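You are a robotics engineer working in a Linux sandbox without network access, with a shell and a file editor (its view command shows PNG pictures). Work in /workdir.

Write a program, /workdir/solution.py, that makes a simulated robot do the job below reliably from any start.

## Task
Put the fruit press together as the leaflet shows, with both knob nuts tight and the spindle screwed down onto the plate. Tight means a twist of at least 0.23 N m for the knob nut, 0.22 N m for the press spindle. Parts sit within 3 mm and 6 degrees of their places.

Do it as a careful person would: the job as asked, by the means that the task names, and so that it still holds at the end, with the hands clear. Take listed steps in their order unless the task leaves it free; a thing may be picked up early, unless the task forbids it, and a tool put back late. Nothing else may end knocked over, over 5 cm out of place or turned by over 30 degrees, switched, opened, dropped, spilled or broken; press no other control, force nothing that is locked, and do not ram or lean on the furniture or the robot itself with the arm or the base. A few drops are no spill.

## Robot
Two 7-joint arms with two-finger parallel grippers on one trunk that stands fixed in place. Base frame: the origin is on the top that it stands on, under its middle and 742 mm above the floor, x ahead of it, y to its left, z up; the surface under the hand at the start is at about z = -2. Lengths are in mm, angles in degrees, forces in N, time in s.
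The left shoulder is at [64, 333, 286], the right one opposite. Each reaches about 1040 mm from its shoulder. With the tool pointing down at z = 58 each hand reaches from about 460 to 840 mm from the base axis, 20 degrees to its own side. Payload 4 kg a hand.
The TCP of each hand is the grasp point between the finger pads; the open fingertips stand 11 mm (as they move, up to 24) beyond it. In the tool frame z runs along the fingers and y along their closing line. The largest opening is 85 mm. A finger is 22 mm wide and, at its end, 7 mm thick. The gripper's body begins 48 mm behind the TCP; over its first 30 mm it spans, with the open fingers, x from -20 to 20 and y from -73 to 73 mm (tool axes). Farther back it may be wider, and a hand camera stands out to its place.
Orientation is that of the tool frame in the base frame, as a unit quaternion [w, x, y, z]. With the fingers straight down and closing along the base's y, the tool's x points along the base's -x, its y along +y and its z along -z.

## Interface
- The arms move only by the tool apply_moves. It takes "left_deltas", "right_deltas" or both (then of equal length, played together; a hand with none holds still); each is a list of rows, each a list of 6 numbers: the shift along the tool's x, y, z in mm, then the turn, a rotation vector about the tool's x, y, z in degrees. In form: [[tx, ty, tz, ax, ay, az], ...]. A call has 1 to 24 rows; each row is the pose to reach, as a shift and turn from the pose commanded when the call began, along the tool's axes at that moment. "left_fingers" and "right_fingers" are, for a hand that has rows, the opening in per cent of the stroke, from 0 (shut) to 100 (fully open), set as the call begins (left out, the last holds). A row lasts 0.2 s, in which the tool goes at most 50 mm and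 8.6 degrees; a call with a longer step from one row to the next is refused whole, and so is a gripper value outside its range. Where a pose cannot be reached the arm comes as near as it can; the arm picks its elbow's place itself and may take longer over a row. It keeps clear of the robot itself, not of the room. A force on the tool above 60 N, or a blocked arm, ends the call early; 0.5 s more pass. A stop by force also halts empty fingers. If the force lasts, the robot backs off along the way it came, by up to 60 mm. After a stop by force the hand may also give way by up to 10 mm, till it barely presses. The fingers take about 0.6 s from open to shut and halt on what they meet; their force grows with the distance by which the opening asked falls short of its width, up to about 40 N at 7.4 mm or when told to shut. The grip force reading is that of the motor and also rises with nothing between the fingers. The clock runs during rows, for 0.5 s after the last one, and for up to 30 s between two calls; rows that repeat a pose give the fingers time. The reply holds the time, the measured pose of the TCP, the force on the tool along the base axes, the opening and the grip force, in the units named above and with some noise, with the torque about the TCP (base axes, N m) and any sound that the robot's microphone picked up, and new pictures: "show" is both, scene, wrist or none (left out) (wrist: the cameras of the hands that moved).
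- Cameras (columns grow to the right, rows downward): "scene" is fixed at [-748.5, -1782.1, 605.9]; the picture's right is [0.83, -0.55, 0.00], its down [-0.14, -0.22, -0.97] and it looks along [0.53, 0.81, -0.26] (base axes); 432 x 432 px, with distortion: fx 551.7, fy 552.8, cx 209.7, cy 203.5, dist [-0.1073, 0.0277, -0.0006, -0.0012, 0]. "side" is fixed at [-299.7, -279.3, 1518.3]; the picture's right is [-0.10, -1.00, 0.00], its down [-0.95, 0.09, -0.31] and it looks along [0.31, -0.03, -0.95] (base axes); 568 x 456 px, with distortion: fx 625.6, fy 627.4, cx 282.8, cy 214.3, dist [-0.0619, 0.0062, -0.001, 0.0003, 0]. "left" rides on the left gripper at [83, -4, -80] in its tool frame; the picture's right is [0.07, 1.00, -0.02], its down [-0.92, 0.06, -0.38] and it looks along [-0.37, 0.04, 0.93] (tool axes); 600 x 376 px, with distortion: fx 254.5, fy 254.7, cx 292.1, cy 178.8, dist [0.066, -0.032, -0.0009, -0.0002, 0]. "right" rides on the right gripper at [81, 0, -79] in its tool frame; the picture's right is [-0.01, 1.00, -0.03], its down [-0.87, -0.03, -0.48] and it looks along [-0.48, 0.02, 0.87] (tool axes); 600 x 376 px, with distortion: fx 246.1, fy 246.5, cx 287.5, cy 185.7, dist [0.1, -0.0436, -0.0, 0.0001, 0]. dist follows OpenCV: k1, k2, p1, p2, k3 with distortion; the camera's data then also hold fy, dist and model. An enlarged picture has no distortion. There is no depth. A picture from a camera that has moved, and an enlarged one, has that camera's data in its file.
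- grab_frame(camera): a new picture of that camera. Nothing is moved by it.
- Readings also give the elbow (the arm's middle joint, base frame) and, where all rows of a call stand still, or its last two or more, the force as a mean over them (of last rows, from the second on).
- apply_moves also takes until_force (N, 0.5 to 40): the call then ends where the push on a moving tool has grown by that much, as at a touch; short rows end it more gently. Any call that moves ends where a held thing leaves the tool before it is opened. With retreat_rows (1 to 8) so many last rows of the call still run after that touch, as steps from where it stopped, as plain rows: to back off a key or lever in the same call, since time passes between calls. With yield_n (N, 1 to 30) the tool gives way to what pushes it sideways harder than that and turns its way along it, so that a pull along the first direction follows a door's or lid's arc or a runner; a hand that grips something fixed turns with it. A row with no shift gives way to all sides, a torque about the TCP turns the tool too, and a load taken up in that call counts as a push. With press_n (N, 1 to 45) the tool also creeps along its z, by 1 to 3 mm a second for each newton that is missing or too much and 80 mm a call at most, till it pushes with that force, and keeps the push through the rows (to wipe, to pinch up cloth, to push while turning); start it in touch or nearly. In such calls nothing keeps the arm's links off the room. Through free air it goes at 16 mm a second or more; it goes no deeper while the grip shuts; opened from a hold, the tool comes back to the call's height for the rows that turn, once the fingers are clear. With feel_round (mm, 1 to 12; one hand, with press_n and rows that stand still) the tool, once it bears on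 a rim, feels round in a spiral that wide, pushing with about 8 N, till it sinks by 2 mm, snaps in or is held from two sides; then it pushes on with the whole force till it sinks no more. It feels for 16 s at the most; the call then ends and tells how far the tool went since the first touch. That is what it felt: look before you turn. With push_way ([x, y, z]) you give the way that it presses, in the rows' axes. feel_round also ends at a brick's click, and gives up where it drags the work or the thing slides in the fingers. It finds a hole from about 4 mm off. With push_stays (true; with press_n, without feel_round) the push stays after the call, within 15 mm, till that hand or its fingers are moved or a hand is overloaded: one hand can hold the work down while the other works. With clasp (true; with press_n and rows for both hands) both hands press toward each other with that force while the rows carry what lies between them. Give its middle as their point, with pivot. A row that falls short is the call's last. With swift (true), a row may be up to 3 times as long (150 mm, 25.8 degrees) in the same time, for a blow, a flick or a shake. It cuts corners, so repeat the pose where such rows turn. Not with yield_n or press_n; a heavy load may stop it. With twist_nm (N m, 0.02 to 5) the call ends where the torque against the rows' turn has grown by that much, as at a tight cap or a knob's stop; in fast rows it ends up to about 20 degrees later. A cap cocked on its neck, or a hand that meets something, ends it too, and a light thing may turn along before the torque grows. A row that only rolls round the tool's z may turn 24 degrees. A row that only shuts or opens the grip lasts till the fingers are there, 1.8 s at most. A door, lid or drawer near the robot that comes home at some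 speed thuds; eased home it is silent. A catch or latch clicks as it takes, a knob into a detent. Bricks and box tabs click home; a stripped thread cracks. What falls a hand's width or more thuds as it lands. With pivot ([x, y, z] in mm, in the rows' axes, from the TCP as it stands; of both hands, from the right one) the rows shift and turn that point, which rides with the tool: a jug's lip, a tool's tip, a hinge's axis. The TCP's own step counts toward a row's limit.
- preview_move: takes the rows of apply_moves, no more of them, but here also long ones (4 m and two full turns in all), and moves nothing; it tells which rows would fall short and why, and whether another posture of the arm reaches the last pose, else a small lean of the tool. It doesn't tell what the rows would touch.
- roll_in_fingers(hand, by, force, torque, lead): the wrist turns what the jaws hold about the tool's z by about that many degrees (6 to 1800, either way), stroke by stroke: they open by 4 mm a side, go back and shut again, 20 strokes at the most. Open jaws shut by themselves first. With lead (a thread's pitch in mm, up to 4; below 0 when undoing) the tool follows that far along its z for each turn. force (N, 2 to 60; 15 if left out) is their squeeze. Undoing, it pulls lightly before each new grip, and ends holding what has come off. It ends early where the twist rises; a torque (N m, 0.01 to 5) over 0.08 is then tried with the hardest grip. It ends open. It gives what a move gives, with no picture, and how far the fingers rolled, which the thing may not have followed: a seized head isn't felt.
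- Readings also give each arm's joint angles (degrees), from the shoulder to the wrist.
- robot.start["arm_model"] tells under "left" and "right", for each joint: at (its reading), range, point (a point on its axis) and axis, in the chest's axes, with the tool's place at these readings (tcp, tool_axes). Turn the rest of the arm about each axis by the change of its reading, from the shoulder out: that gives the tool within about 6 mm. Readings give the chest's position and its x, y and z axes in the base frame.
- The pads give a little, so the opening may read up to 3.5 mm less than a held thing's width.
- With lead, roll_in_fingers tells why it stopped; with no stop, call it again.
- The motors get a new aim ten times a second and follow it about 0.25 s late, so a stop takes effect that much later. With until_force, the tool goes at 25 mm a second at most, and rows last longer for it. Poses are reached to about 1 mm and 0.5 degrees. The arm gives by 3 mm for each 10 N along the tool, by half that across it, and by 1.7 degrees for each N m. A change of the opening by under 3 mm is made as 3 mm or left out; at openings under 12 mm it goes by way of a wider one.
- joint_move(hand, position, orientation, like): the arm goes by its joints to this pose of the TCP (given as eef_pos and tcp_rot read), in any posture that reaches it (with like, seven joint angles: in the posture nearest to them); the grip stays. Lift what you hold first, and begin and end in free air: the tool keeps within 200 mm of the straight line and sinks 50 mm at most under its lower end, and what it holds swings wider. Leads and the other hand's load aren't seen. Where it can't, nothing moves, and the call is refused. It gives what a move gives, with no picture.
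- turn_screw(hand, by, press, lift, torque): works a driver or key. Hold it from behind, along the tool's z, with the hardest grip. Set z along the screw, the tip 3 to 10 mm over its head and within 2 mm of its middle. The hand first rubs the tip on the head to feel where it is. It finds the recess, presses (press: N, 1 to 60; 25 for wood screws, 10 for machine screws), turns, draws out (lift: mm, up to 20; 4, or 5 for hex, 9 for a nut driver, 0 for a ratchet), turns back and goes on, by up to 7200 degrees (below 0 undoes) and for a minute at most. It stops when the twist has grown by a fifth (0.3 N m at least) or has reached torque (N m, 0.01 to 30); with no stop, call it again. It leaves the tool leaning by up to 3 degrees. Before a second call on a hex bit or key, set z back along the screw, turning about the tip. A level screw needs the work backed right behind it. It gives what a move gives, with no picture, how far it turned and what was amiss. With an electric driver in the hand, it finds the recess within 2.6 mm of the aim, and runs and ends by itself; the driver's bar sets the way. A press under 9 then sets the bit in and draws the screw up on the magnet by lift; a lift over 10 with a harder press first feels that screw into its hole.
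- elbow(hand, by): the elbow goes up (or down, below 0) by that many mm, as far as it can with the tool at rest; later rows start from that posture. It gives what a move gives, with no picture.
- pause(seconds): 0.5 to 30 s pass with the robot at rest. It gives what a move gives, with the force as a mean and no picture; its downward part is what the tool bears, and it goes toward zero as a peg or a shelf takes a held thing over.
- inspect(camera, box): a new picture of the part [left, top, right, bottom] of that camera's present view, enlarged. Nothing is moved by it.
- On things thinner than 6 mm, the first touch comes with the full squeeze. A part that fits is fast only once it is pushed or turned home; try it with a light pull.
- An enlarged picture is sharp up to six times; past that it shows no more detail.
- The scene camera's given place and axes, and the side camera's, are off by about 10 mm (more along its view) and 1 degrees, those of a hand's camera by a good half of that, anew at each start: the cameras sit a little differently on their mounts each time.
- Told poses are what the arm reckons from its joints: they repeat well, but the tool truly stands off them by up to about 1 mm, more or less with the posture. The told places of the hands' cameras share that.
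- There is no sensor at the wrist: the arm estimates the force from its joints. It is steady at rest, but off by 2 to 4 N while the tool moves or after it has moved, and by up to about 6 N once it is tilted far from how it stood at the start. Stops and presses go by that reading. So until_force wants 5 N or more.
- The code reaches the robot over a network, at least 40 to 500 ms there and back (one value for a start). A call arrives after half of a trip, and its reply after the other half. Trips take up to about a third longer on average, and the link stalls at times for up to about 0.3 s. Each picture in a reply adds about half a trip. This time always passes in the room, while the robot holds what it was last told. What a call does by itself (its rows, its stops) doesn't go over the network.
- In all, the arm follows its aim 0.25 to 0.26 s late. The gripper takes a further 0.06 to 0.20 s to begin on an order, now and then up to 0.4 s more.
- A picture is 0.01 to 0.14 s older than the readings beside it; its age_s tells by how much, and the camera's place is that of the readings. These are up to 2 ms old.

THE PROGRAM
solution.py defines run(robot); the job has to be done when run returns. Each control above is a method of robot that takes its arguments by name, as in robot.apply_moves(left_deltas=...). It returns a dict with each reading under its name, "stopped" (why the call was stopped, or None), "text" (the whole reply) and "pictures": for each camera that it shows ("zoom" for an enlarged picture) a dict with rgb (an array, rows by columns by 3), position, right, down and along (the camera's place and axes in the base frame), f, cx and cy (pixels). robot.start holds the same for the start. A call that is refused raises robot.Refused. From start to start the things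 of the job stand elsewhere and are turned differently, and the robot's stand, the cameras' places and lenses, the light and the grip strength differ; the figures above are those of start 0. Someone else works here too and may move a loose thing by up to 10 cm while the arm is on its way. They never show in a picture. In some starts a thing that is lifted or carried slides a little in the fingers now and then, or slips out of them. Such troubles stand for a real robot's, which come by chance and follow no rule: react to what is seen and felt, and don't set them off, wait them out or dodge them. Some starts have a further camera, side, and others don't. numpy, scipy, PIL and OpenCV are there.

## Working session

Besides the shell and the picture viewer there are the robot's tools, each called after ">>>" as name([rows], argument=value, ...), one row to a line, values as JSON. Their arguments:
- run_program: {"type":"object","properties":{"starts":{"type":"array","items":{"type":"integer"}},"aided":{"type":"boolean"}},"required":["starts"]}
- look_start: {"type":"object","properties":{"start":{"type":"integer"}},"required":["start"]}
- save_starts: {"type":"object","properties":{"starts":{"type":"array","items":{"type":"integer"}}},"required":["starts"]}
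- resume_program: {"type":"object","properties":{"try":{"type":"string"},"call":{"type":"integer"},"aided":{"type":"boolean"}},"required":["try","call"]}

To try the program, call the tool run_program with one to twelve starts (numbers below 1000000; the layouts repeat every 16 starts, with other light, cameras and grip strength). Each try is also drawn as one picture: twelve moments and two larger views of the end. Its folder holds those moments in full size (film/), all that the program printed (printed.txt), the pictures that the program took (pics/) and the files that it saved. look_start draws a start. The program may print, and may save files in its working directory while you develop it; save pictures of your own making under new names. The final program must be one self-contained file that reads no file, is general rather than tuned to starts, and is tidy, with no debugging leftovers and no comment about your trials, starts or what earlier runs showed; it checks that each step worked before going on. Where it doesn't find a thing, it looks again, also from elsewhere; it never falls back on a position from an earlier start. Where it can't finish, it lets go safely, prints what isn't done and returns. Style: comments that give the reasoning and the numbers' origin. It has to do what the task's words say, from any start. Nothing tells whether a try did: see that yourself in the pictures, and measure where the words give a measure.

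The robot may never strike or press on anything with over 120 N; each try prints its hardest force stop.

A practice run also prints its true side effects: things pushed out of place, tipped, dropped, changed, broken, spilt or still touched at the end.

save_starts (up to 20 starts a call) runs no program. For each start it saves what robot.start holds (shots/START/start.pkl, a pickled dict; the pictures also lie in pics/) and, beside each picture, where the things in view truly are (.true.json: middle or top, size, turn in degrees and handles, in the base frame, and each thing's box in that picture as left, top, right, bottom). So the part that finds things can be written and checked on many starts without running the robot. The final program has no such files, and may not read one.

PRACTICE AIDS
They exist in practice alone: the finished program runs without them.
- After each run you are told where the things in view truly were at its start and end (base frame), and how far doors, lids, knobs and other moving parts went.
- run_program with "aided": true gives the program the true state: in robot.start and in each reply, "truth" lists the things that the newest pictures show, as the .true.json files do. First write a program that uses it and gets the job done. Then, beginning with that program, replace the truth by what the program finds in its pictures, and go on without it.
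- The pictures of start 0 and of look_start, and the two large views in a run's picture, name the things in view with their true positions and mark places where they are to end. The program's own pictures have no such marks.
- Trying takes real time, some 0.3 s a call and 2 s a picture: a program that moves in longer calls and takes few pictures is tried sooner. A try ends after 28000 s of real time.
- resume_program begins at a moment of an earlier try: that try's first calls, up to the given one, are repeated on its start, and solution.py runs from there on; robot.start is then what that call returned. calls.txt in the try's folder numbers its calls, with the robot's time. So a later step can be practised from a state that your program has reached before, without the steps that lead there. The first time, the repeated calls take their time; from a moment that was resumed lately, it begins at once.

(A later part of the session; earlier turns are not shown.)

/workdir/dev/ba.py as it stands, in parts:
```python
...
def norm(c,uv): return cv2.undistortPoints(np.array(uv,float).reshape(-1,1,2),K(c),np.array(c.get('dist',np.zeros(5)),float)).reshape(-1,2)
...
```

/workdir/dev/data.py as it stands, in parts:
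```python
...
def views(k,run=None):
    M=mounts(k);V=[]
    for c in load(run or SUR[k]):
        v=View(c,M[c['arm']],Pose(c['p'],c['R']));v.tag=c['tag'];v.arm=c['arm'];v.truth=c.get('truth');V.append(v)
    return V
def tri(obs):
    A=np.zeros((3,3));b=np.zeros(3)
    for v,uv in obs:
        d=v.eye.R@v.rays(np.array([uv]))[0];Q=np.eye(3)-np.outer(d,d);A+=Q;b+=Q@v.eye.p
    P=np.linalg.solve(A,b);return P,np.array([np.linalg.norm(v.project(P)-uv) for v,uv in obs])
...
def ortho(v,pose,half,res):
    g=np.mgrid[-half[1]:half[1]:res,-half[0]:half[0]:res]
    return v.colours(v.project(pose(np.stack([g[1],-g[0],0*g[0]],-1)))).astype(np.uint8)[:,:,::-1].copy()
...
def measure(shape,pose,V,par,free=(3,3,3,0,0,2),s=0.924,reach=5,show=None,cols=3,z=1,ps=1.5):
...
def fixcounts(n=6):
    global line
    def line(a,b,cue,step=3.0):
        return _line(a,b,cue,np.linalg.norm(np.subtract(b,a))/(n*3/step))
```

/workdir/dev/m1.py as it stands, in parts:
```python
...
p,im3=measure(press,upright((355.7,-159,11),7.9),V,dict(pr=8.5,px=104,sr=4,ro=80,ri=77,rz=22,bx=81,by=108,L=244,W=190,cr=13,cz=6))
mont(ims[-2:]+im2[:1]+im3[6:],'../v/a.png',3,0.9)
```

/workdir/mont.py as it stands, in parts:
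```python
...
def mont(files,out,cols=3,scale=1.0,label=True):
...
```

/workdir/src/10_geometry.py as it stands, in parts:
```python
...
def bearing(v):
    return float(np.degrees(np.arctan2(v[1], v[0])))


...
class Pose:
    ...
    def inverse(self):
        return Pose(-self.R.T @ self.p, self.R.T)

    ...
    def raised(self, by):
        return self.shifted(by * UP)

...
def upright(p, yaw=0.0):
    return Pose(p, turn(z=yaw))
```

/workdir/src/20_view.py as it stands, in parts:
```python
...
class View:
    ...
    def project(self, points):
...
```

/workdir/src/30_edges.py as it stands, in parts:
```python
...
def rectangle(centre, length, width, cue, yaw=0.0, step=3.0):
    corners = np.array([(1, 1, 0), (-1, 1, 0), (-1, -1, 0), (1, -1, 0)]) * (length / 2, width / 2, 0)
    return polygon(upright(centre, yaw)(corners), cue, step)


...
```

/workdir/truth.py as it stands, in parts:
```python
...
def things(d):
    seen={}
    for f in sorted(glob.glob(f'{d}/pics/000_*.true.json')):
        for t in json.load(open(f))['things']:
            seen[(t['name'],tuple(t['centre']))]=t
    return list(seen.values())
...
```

View /workdir/start0/pics/000_side.png

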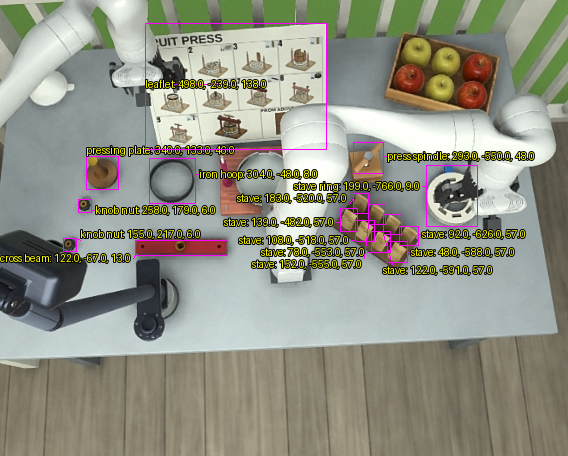

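```bash
cd /workdir && python3 truth.py 0 8 && cat truth.py mont.py && ls runs/002_start2 runs/002_start2/pics runs/004_start8/pics | head -80
```

```text
== 0 L [369.8, -71.3, 364.2] R [61.7, -675.6, 382.3] ['scene', 'right', 'left', 'side'] sh [60.0, 330.0, -128.3] [60.0, -330.0, -128.3]
  staves 8 [ 115. -554.   57.] [32.0, 14.0, 109.0] [49, 49, 49, 49, -128, -131, -131, -131] [2.0, 111.0]
  beam [122, -67] [226, 33, 30] y-95 z-2 | hoop [304, -48] [115, 115, 20] y-105 z-2 | nut [155, 217] [32, 32, 17] y-84 z-2 | nut [258, 179] [32, 32, 17] y-114 z-2 | leaflet [498, -239] [444, 203, 280] y-90 z-2 | spindle [293, -550] [102, 22, 89] y132 z4 | plate [340, 133] [82, 82, 96] y-63 z-2 | ring [199, -766] [137, 158, 21] y-91 z-2
== 8 L [540.5, -58.7, 330.7] R [322.0, -499.3, 390.4] ['scene', 'right', 'left', 'side'] sh [60.0, 330.0, -128.3] [60.0, -330.0, -128.3]
  staves 8 [ 252. -421.   51.] [31.0, 14.0, 109.0] [84, 84, 80, 84, -96, -96, -96, -96] [-4.0, 105.0]
  beam [108, 28] [225, 33, 30] y-80 z-8 | hoop [414, -638] [115, 115, 20] y-47 z-8 | nut [214, 224] [31, 31, 17] y-53 z-8 | nut [301, 355] [31, 31, 17] y-95 z-8 | leaflet [613, -226] [424, 194, 268] y-97 z-8 | spindle [409, -445] [102, 22, 89] y148 z-2 | plate [336, 247] [81, 81, 95] y-30 z-8 | ring [322, 58] [137, 157, 21] y-86 z-8
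import json,pickle,glob
def things(d):
    seen={}
    for f in sorted(glob.glob(f'{d}/pics/000_*.true.json')):
        for t in json.load(open(f))['things']:
            seen[(t['name'],tuple(t['centre']))]=t
    return list(seen.values())
if __name__=='__main__':
  import sys
  for i in sys.argv[1:]:
    d=pickle.load(open(f'shots/{i}/start.pkl','rb'))
    print('==',i,'L',d['left_eef_pos'],'R',d['right_eef_pos'],list(d['pictures']), 'sh',d['arm_model']['left']['point'][0],d['arm_model']['right']['point'][0])
    T=things(f'shots/{i}')
    st=[t for t in T if t['name']=='stave']
    import numpy as np
    print('  staves',len(st),np.mean([t['centre'] for t in st],0).round(),st[0]['size'],[int(t['yaw']) for t in st],st[0]['foot_top_z'])
    print('  '+' | '.join(f"{t['name'].split()[-1]} {[int(x) for x in t['centre'][:2]]} {[int(x) for x in t['size']]} y{int(t['yaw'])} z{int(t['foot_top_z'][0])}"+(f" tilt{t['tilt']}" if t['tilt'] else '') for t in sorted(T,key=lambda t:t['name']) if t['name']!='stave'))
import sys,cv2,numpy as np
def mont(files,out,cols=3,scale=1.0,label=True):
    ims=[cv2.imread(f) if isinstance(f,str) else f for f in files]
    h=max(i.shape[0] for i in ims); w=max(i.shape[1] for i in ims)
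    rows=(len(ims)+cols-1)//cols
    M=np.zeros((rows*h,cols*w,3),np.uint8)
    for k,i in enumerate(ims):
        r,c=divmod(k,cols); M[r*h:r*h+i.shape[0],c*w:c*w+i.shape[1]]=i
        if label and isinstance(files[k],str): cv2.putText(M,files[k].split('/')[-1][:-4],(c*w+4,r*h+16),0,0.5,(0,255,255),1,cv2.LINE_AA)
    if scale!=1: M=cv2.resize(M,None,fx=scale,fy=scale,interpolation=cv2.INTER_AREA if scale<1 else cv2.INTER_CUBIC)
    cv2.imwrite(out,M)
if __name__=='__main__':
    mont(sys.argv[4:],sys.argv[1],int(sys.argv[2]),float(sys.argv[3]))
runs/002_start2:
calls.txt
film
film.png
pics
printed.txt
solution.py

runs/002_start2/pics:
000_left.json
000_left.png
000_right.json
000_right.png
000_scene.json
000_scene.png
000_side.json
000_side.png
001_zoom.json
001_zoom.png
002_zoom.json
002_zoom.png
003_zoom.json
003_zoom.png
004_zoom.json
004_zoom.png
005_zoom.json
005_zoom.png
006_zoom.json
006_zoom.png
007_zoom.json
007_zoom.png
008_zoom.json
008_zoom.png
009_zoom.json
009_zoom.png
010_zoom.json
010_zoom.png
011_zoom.json
011_zoom.png
013_zoom.json
013_zoom.png

runs/004_start8/pics:
000_left.json
000_left.png
000_right.json
000_right.png
000_scene.json
000_scene.png
000_side.json
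000_side.png
005_left.json
005_left.png
007_left.json
007_left.png
009_zoom.json
009_zoom.png
011_left.json
011_left.png
012_zoom.json
012_zoom.png
015_left.json
015_left.png
016_zoom.json
016_zoom.png
018_left.json
018_left.png
019_zoom.json
019_zoom.png
022_left.json
022_left.png
023_zoom.json
023_zoom.png
025_left.json
025_left.png
026_zoom.json
026_zoom.png
029_left.json
029_left.png
030_zoom.json
```

```bash
cd /workdir/dev && cat > t1.py <<'E'
from data import *
A=views(8,'../runs/005_start8')
for i,v in enumerate(A):print(i,v.tag,v.arm,'z' if not v.dist.any() else '-',end=' | ')
Z=[(i,v) for i,v in enumerate(A) if not v.dist.any()]
ims=[]
for i,v in Z:
    im=v.rgb[:,:,::-1].copy();cv2.putText(im,str(i),(5,25),0,0.9,(0,255,255),2);ims.append(im)
print(len(ims),ims[0].shape)
mont(ims,'../v/a.png',6,0.5)
E
python3 t1.py
```

```text
0 fing left - | 1 fing left z | 2 fing left - | 3 fing left z | 4 fing left - | 5 fing left z | 6 fing left - | 7 fing left z | 8 fing left - | 9 fing left z | 10 plate left - | 11 plate left z | 12 plate left - | 13 plate left z | 14 nut left - | 15 nut left z | 16 hoop right - | 17 hoop right z | 18 hoop right - | 19 hoop right z | 20 spindle right - | 21 spindle right z | 22 spindle right - | 23 spindle right z | 24 rack right - | 25 rack right z | 26 stave right z | 27 rack right - | 28 rack right z | 29 stave right z | 30 rack right - | 31 rack right z | 32 rack right - | 33 rack right z | 34 stave right z | 35 base right - | 36 base right z | 37 base right - | 38 base right z | 39 base right - | 40 base right z | 41 base right - | 42 base right z | 43 base right - | 44 base right z | 45 base right - | 46 base right z | 47 base right - | 48 base right z | 49 base right - | 50 base right z | 27 (377, 600, 3)
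```

View /workdir/v/a.png

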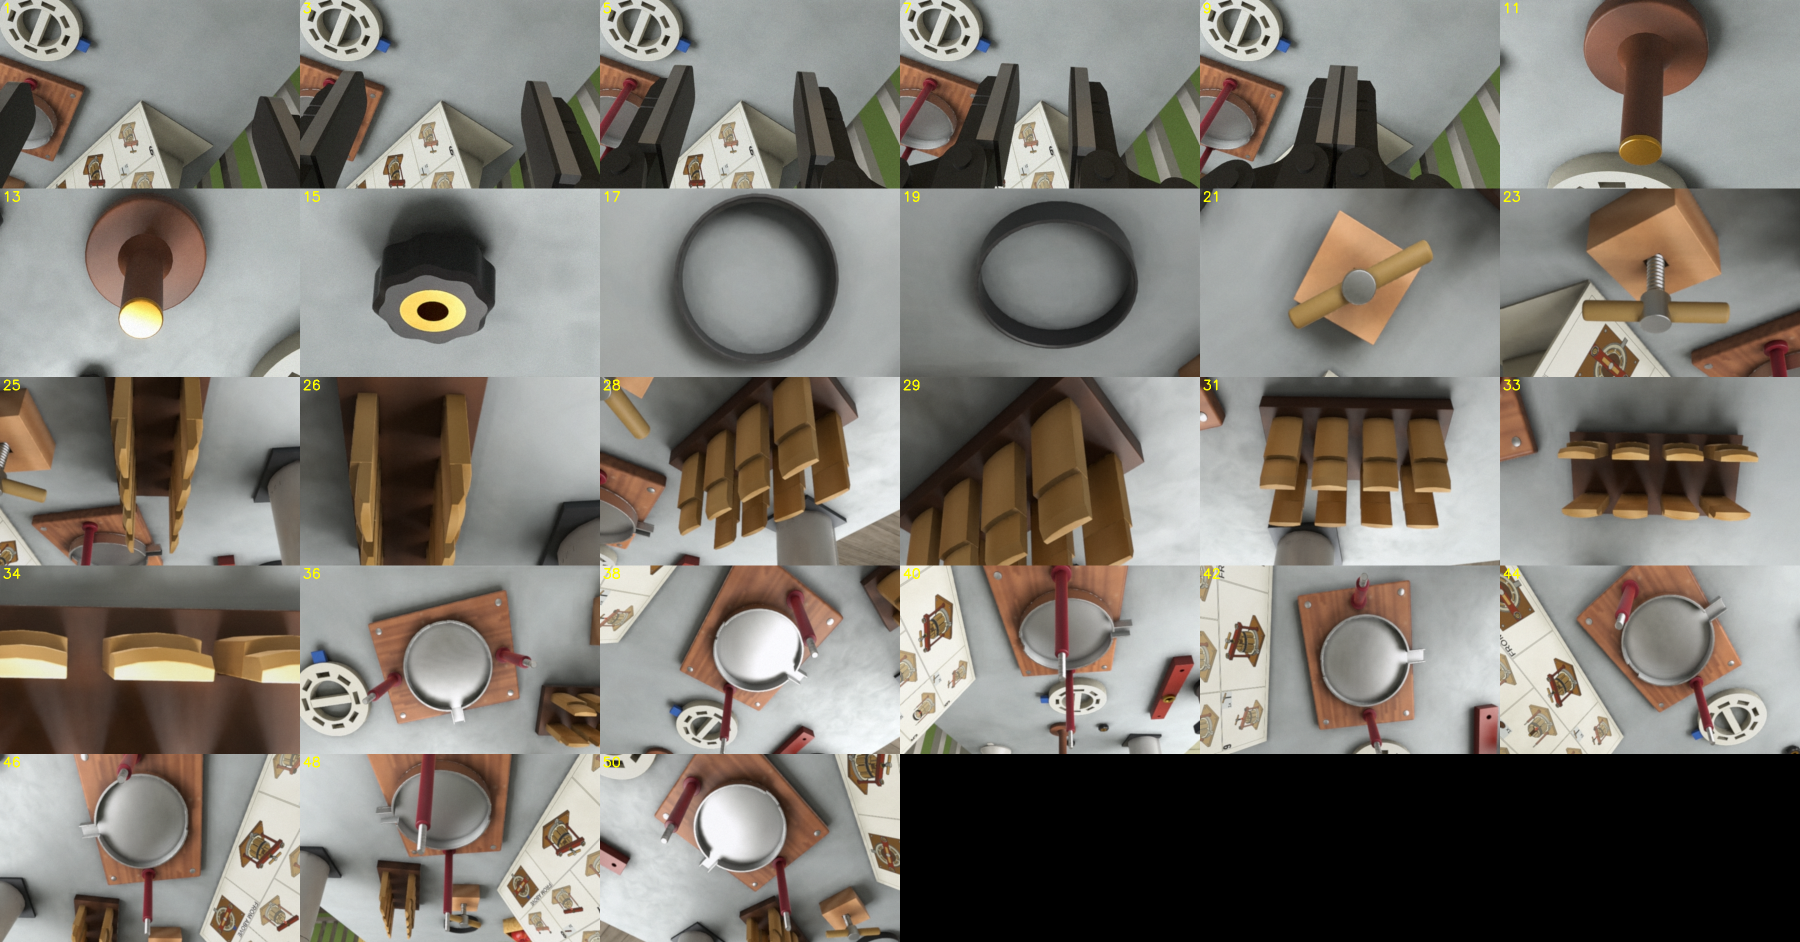

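```bash
cd /workdir && python3 mont.py v/a.png 4 0.75 runs/002_start2/pics/0*_zoom.png
```

```text
(no output)
```

View /workdir/v/a.png

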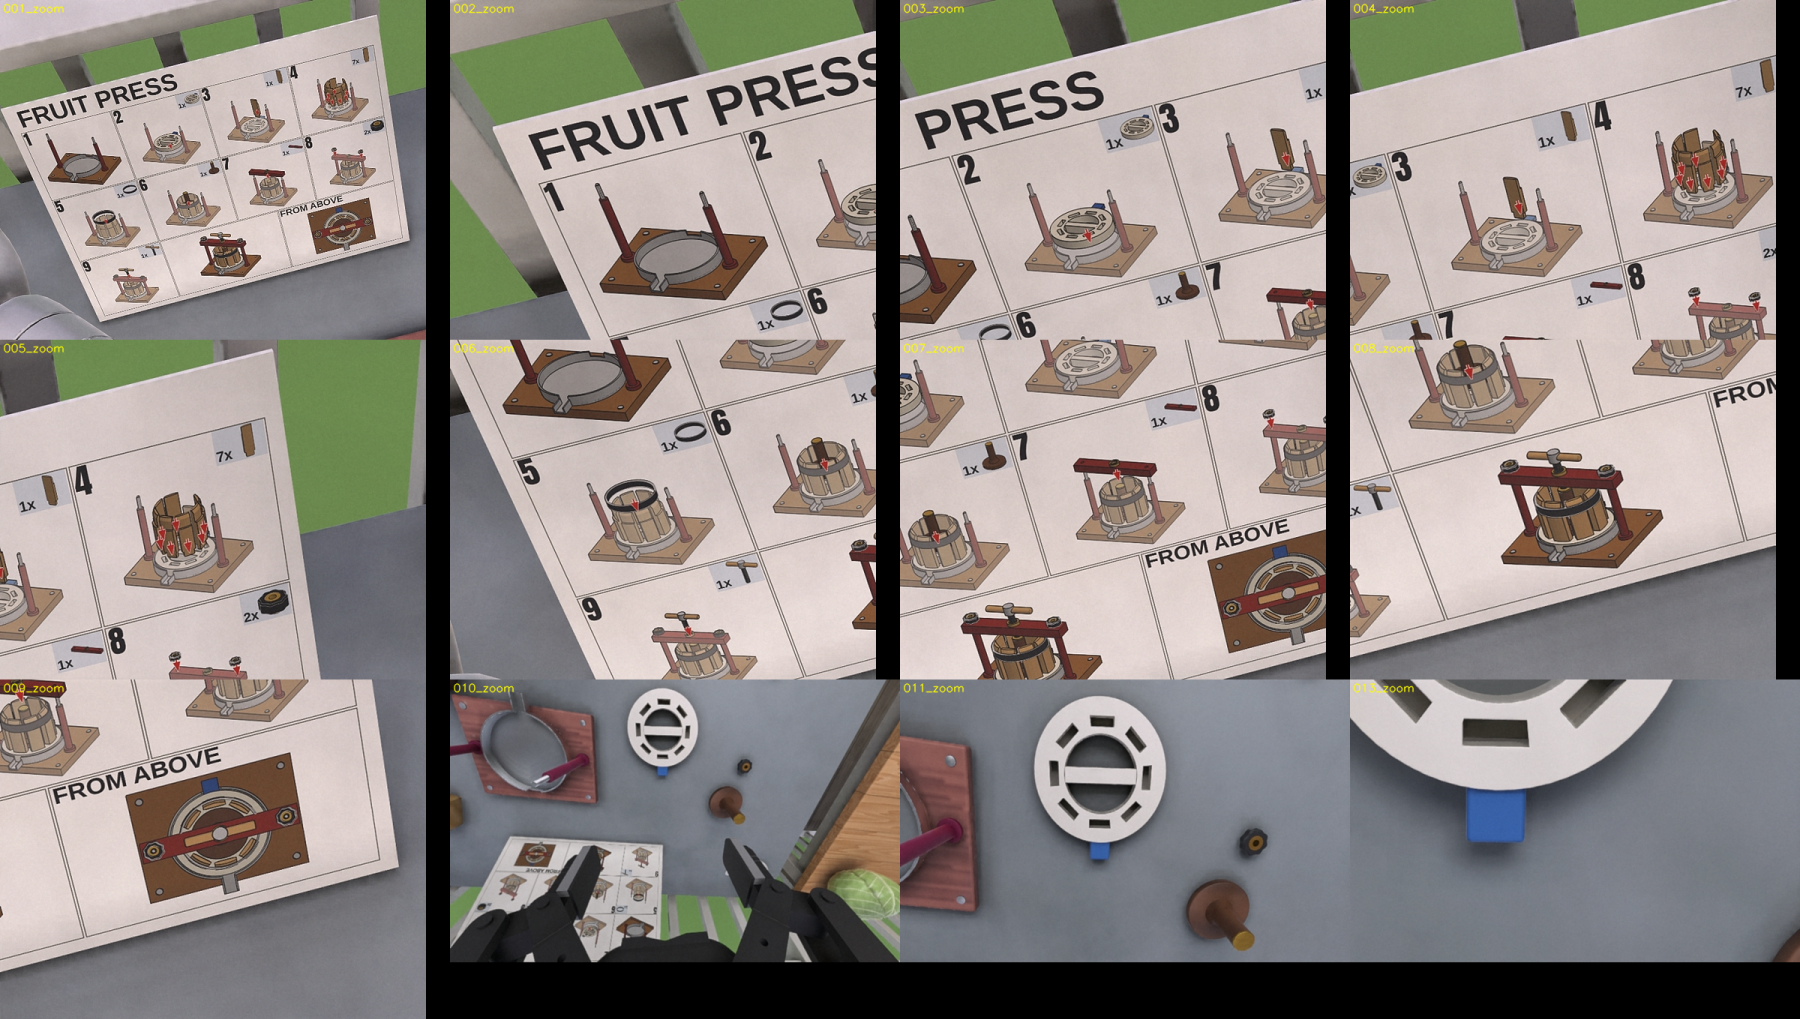

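```bash
cd /workdir/dev && cat > m2.py <<'E'
import data;data.fixcounts()
from data import *
A=[v for v in views(8,'../runs/010_start8') if not v.dist.any()]
print([v.tag for v in A])
V=[v for v in A if v.tag in('pan','stud','base')]
def press(eye,pr=8.5,px=104,sr=4,ro=80,ri=77,rz=22,bx=81,by=108,L=244,W=190,cr=13,cz=6,ox=0,bo=0,tz=180,tr=3,sz=143):
    o=[arc((0,0,rz),ro,ANY,90,140),arc((0,0,rz),ro,ANY,-90,140),arc((0,0,rz),ri,ANY,90,140),arc((0,0,rz),ri,ANY,-90,140),rectangle((ox,0,0),W,L,ANY)]
    for g in(-1,1):
        o+=[rod((0,g*px,40),(0,g*px,135),pr,eye,RED,1),rod((0,g*px,152),(0,g*px,175),sr,eye,ANY,2),arc((0,g*px,cz),cr,RED,bearing((0,g*px,0)-eye),240)]
        o+=[arc((h*bx+bo,g*by,0.5),5.5,-WARM,count=12) for h in(-1,1)]
    return np.vstack(o)
p,im3=measure(press,upright((355.2,-158.8,12.2),7.9),V,dict(pr=10,px=103.4,sr=4,ro=80,ri=76,rz=24,bx=82,by=107,L=245,W=190,cr=14,cz=7,ox=3,bo=3),ps=3)
mont(im3,'../v/a.png',4,0.75)
E
python3 m2.py
```

```text
['shut', 'open', 'open', 'shut', 'open', 'open', 'ring', 'ring', 'ring', 'ring', 'ring', 'ring', 'ring', 'ring', 'beam', 'bush', 'hole', 'beam', 'bush', 'hole', 'beam', 'bush', 'hole', 'pan', 'stud', 'stud', 'pan', 'stud', 'stud', 'pan', 'stud', 'stud', 'pan', 'stud', 'stud', 'pan', 'stud', 'stud']
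[ 355.21 -158.77   11.98] 7.89 0.0 {'pr': 7.88, 'px': 103.42, 'sr': 3.91, 'ro': 79.75, 'ri': 79.75, 'rz': 24.41, 'bx': 81.08, 'by': 108.69, 'L': 249.71, 'W': 192.96, 'cr': 13.94, 'cz': 7.79, 'ox': 6.91, 'bo': 7.41} [0.89 0.88 0.65 0.87 0.68 1.   0.92 0.76 1.   0.75 1.   1.   0.63 0.59 0.9 ]
```

View /workdir/v/a.png

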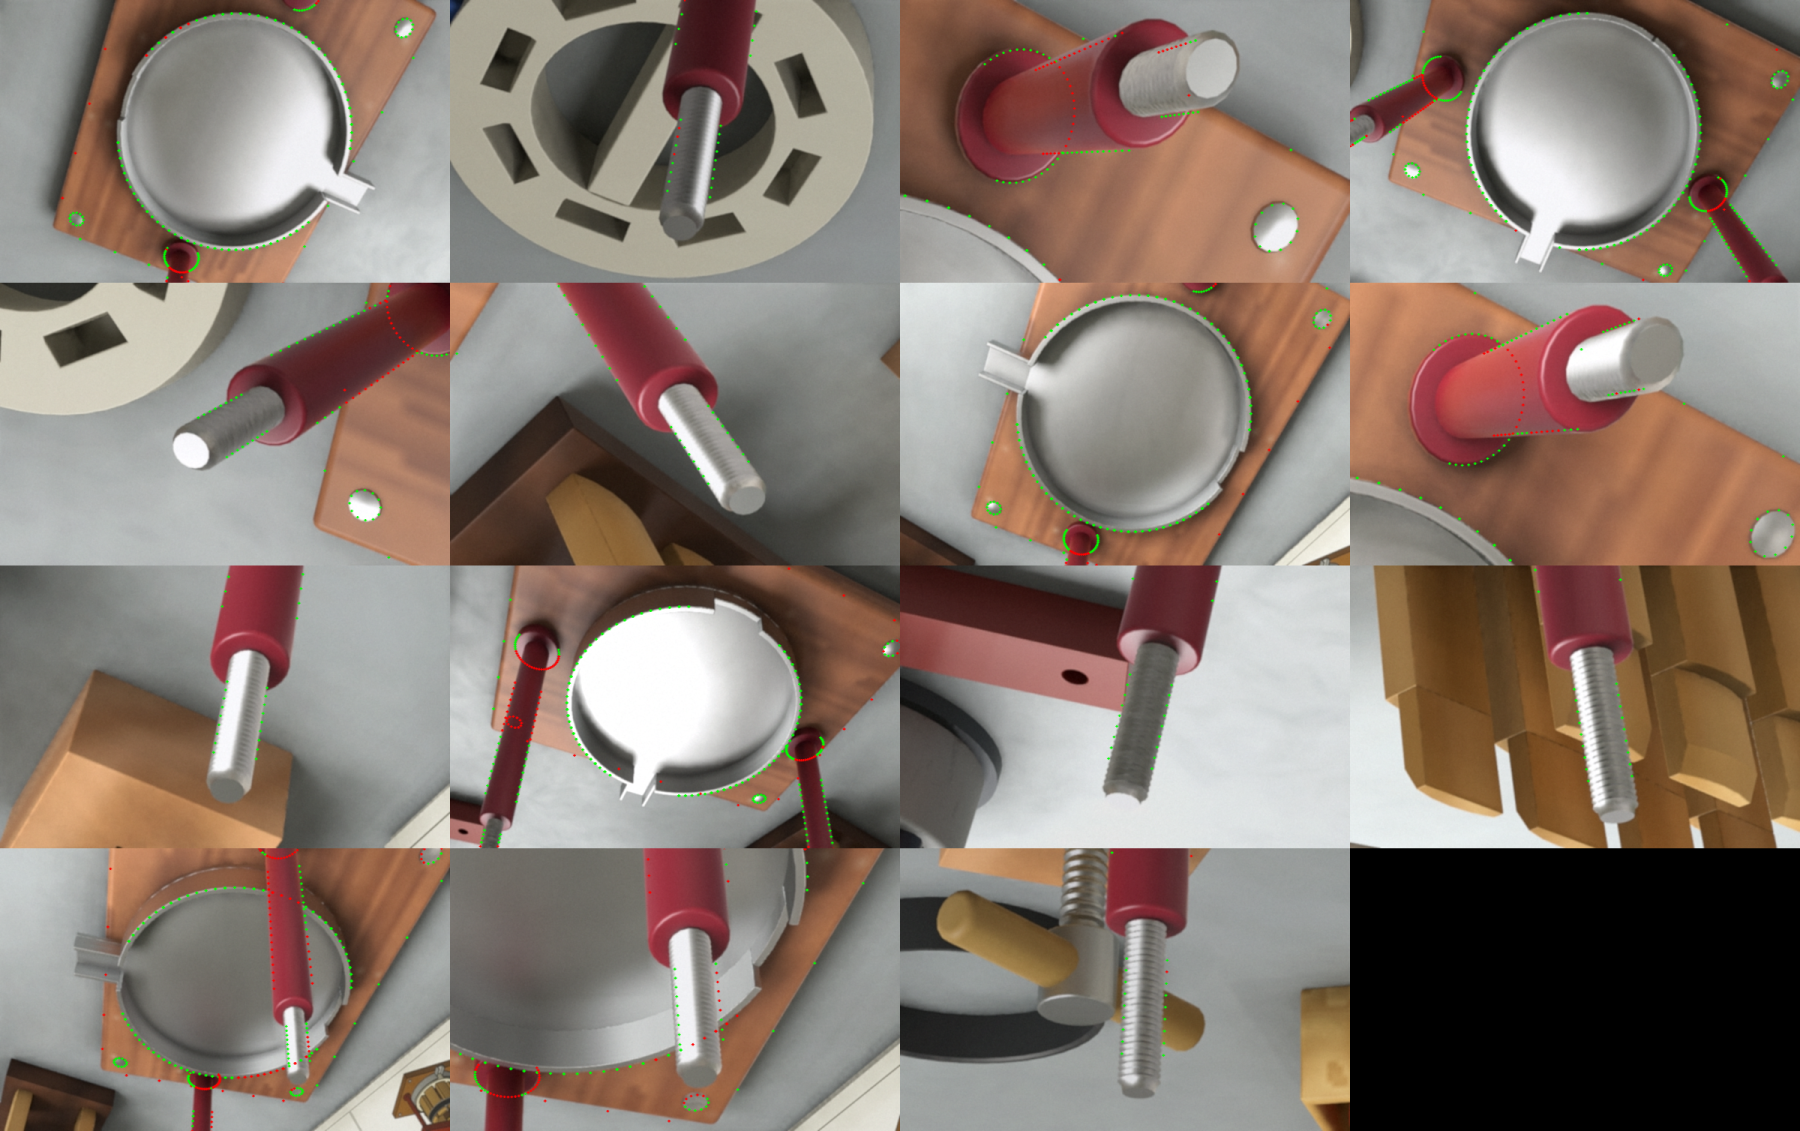

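```bash
cd /workdir/dev && cat > m3.py <<'E'
import data;data.fixcounts()
from data import *
A=[v for v in views(8,'../runs/010_start8') if not v.dist.any()]
V=[v for v in A if v.tag in('pan','stud','base')]
P=upright((355.21,-158.77,11.98),7.89);s=.924
def T(*obs):
    o=[]
    for i,x,y in obs:o.append((V[i],np.array([x/.75-600*(i%4),y/.75-377*(i//4)])))
    p,e=tri(o);print(p,P.inverse()(p)/s,e)
T((2,1211,64),(5,745,497),(7,1654,350),(8,227,787),(11,1618,812),(14,1137,1088))
T((2,1146,84),(5,678,400),(7,1590,368),(8,250,656),(11,1590,647),(14,1147,918))
T((1,679,225),(4,191,451),(10,1123,797),(13,697,1077))
B=views(8,'../runs/005_start8')
def plate(eye,r=44,h=14,sr=12,cr=12,H=103):
    return np.vstack([arc((0,0,h),r,WARM,count=60),arc((0,0,H),cr,YELLOW),rod((0,0,25),(0,0,95),sr,eye,ANY,1),arc((0,0,0),r,WARM,bearing(eye),120)])
_,i1=measure(plate,upright((336.5,247.5,-8)),[B[11],B[13]],dict(r=44,h=14,sr=12,cr=12,H=103),free=(3,3,0.1,0,0,0),ps=3)
def nut(eye,r=17,H=18,br=9,hr=4):
    return np.vstack([arc((0,0,H),br,YELLOW),arc((0,0,H),hr,DARK)])
for c in((214,224),(301,355)):print(B[15].project(np.r_[c,8]))
_,i2=measure(nut,upright((214.5,224.5,-8)),[B[15]],dict(br=9,hr=4),free=(3,3,0.1,0,0,0),ps=3)
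def hoop(eye,ro=62,ri=59,H=22):
    b=bearing(eye)
    return np.vstack([arc((0,0,H),ro,DARK,b+180,150),arc((0,0,H),ri,BRIGHT,b,120),arc((0,0,0),ri,BRIGHT,b+180,120)])
_,i3=measure(hoop,upright((414.5,-638.5,-8)),[B[19]],dict(ro=62,ri=59,H=22),free=(3,3,0.1,0,0,0),ps=3)
def sp(eye,H=96,hr=12,z=85,r=7.5,L=55,tr=7,bw=80,bz=36,ba=0):
    return np.vstack([arc((0,0,H),hr,-WARM),rod((15,0,z),(50,0,z),r,eye,ANY,1),rod((-15,0,z),(-50,0,z),r,eye,ANY,1),rod((0,0,40),(0,0,68),tr,eye,-WARM,1)])
_,i4=measure(sp,upright((409.5,-445.5,-2),148),[B[21],B[23]],dict(H=96,hr=12,z=85,r=7.5,tr=7),free=(3,3,0.1,0,0,3),ps=3)
mont(i1+i2+i3+i4+[B[k].rgb[:,:,::-1] for k in(26,29,34)],'../v/a.png',3,1)
E
python3 m3.py
```

```text
[ 366.26 -187.39  223.75] [  7.59 -32.32 229.18] [ 926.31  368.38 1493.16  289.79  483.83  286.33]
[ 366.35 -187.86  198.05] [  7.62 -32.84 201.38] [ 773.88  326.91 1297.44  259.95  456.44  264.17]
[341.93 -64.28 179.28] [ -0.2  103.27 181.06] [6.99 4.24 4.21 7.71]
[335.33 247.46  -7.97] 0.0 0.0 {'r': 43.69, 'h': 13.96, 'sr': 12.86, 'cr': 13.05, 'H': 101.76} [0.83 0.88]
[947.74 674.28]
[271.52 241.21]
[214.5 224.5  -8. ] 0.0 0.0 {'br': 9.0, 'hr': 4.0} [nan]
[ 416.4  -637.75   -8.  ] 0.0 0.0 {'ro': 63.11, 'ri': 60.03, 'H': 21.05} [0.88]
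[ 410.34 -444.67   -2.  ] 148.15 0.0 {'H': 96.38, 'hr': 12.55, 'z': 84.36, 'r': 7.96, 'tr': 7.05} [0.65 0.79]/workdir/dev/data.py:52: RuntimeWarning: Mean of empty slice
  print(pose.p,round(pose.yaw,2),round(pose.lean,2),par,np.array([np.nanmean(u) for u in sup]))
```

View /workdir/v/a.png

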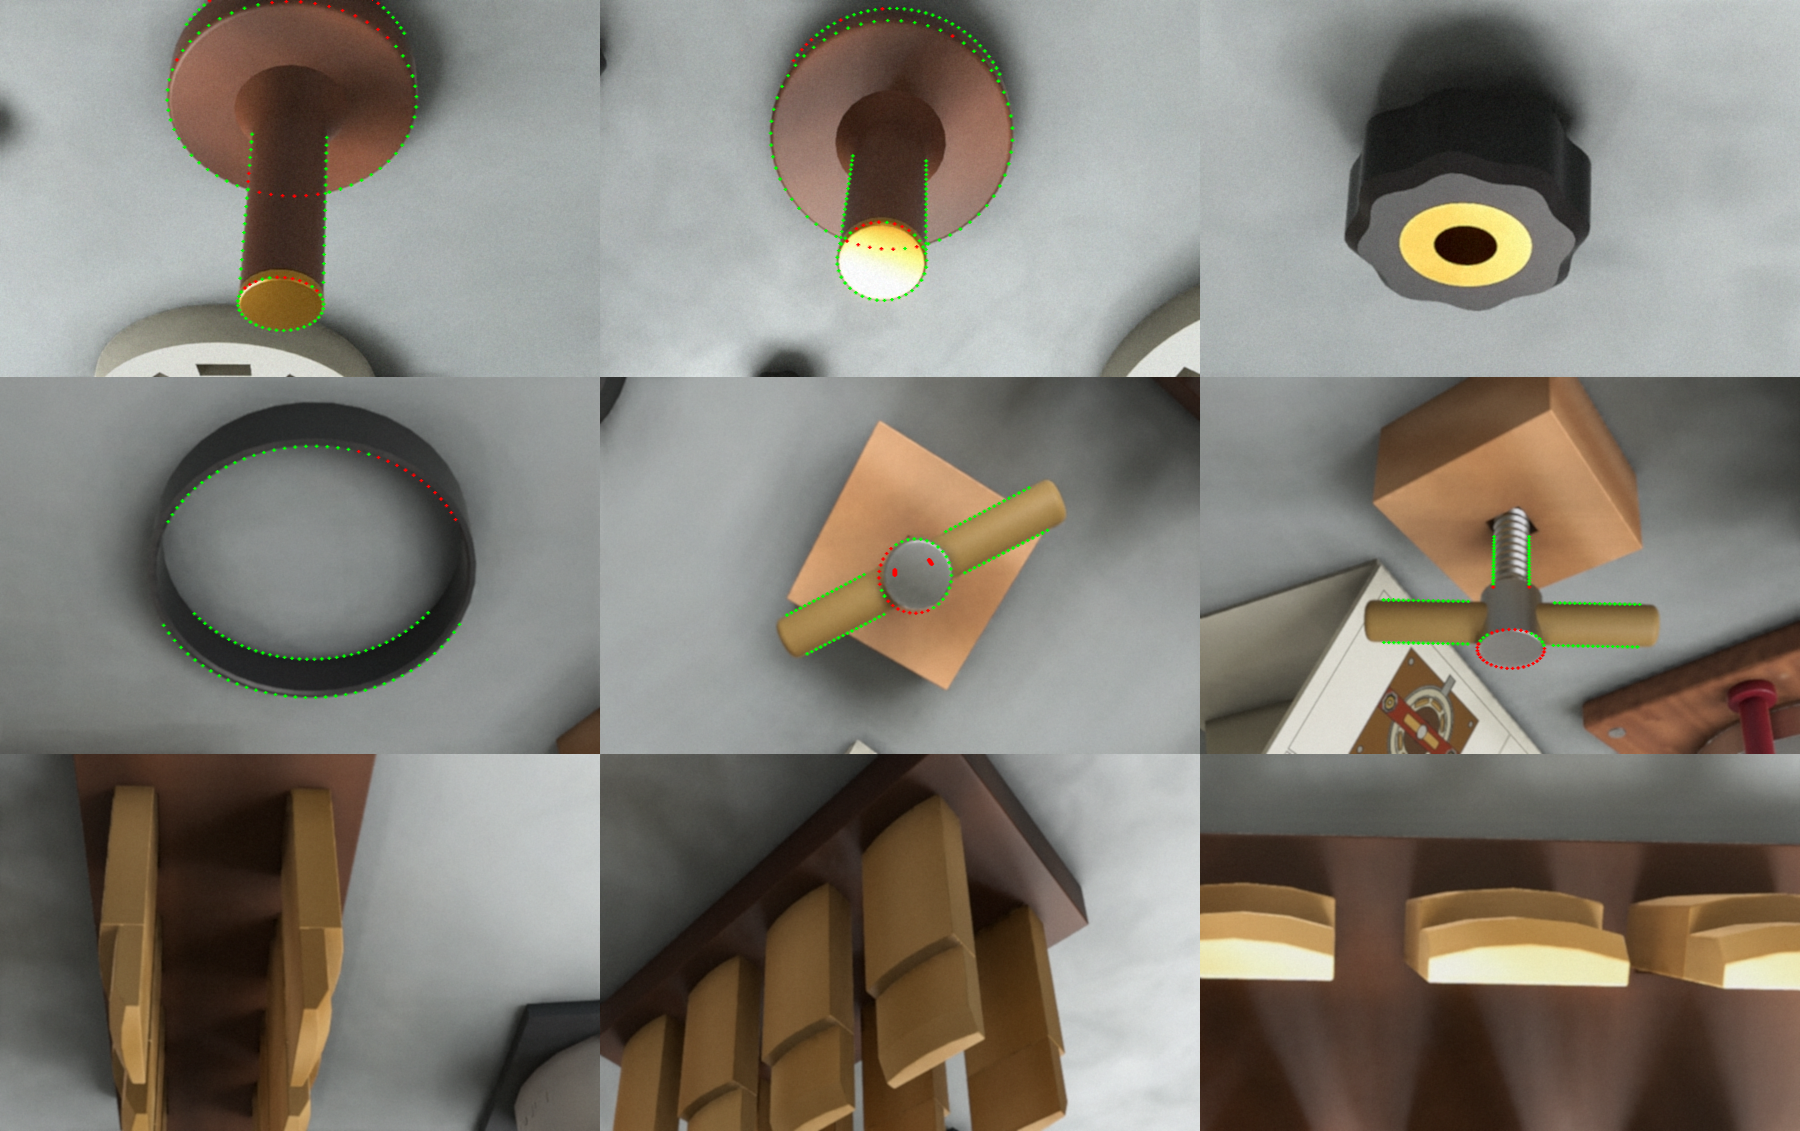

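```bash
cd /workdir/dev && cat > m4.py <<'E'
import data;data.fixcounts()
from data import *
sys.path.append('..');from truth import things
A=[v for v in views(8,'../runs/010_start8') if not v.dist.any()]
V=[v for v in A if v.tag in('pan','stud','base')]
P=upright((355.21,-158.77,11.98),7.89);s=.924
def T(*obs):
    o=[]
    for i,x,y in obs:o.append((V[i],np.array([x/.75-600*(i%4),y/.75-377*(i//4)])))
    p,e=tri(o);print(p,P.inverse()(p)/s,e)
T((2,1211,64),(5,745,497),(8,227,787),(11,1618,812),(14,1137,1088))
T((2,1146,84),(5,678,400),(8,250,656),(11,1590,647),(14,1147,918))
B=views(8,'../runs/005_start8')
def nut(eye,r=17,H=18,br=9,hr=4):
    return np.vstack([arc((0,0,H),br,YELLOW),arc((0,0,H),hr,DARK)])
pn,i2=measure(nut,upright((301.5,355.5,-8)),[B[15]],dict(br=9,hr=4),free=(3,3,0.1,0,0,0),ps=3)
def grid(im,half,res,step):
    for k in np.arange(-200,200,step):
        x=int((k+half[0])/res);y=int((k+half[1])/res)
        cv2.line(im,(x,0),(x,im.shape[0]),(255,255,0) if k==0 else (120,120,0),1);cv2.line(im,(0,y),(im.shape[1],y),(255,255,0) if k==0 else (120,120,0),1)
    return im
ims=[grid(ortho(B[15],pn.raised(18*s),(30*s,20*s),s*.1),(30,20),.1,5)]
S=[t for t in things('../shots/8') if t['name']=='stave']
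for t in S:print(t, B[34].project(np.r_[t['centre'][:2],105]))
t=min(S,key=lambda t:np.linalg.norm(B[34].project(np.r_[t['centre'][:2],105])-(320,200)))
ps=upright(np.r_[t['centre'][:2],105],t['yaw'])
for dz in(0,-10,-35):ims.append(grid(ortho(B[34],ps.raised(dz*s),(30*s,20*s),s*.1),(30,20),.1,5))
print([ps.inverse()(B[k].eye.p) for k in(26,29,31,34)])
mont(ims,'../v/a.png',2,1.3)
E
python3 m4.py
```

```text
[ 368.28 -254.32  178.05] [  -0.18 -104.37  179.73] [7.03 2.2  3.02 0.61 2.99]
[ 368.19 -254.06  146.04] [  -0.24 -104.09  145.08] [4.73 6.77 1.74 1.22 1.55]
[300.8  355.76  -8.  ] 0.0 0.0 {'br': 9.05, 'hr': 4.26} [1.]
{'name': 'stave', 'centre': [230.0, -349.0, 51.0], 'size': [31.0, 14.0, 109.0], 'yaw': 84.0, 'tilt': 0, 'foot_top_z': [-4.0, 105.0], 'box': [380, 237, 403, 255]} [-239.77  534.21]
{'name': 'stave', 'centre': [225.0, -395.0, 51.0], 'size': [31.0, 14.0, 109.0], 'yaw': 84.0, 'tilt': 0, 'foot_top_z': [-4.0, 105.0], 'box': [401, 234, 424, 252]} [ 33.89 542.82]
{'name': 'stave', 'centre': [221.0, -441.0, 51.0], 'size': [31.0, 14.0, 109.0], 'yaw': 80.0, 'tilt': 0, 'foot_top_z': [-4.0, 105.0], 'box': [421, 232, 446, 249]} [307.78 545.66]
{'name': 'stave', 'centre': [216.0, -487.0, 51.0], 'size': [31.0, 14.0, 109.0], 'yaw': 84.0, 'tilt': 0, 'foot_top_z': [-4.0, 105.0], 'box': [442, 229, 468, 246]} [582.68 554.3 ]
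{'name': 'stave', 'centre': [288.0, -355.0, 51.0], 'size': [31.0, 14.0, 109.0], 'yaw': -96.0, 'tilt': 0, 'foot_top_z': [-4.0, 105.0], 'box': [376, 214, 398, 230]} [-257.3   169.67]
{'name': 'stave', 'centre': [283.0, -401.0, 51.0], 'size': [31.0, 14.0, 109.0], 'yaw': -96.0, 'tilt': 0, 'foot_top_z': [-4.0, 105.0], 'box': [396, 212, 420, 228]} [ 37.22 178.62]
{'name': 'stave', 'centre': [278.0, -447.0, 51.0], 'size': [31.0, 14.0, 109.0], 'yaw': -96.0, 'tilt': 0, 'foot_top_z': [-4.0, 105.0], 'box': [417, 209, 442, 225]} [332.26 187.58]
{'name': 'stave', 'centre': [274.0, -493.0, 51.0], 'size': [31.0, 14.0, 109.0], 'yaw': -96.0, 'tilt': 0, 'foot_top_z': [-4.0, 105.0], 'box': [437, 206, 463, 223]} [627.99 189.86]
[array([221.92, -20.69, 157.76]), array([141.92, 153.36, 157.15]), array([-30.59, 207.65, 235.13]), array([-31.79,   4.8 , 268.79])]
```

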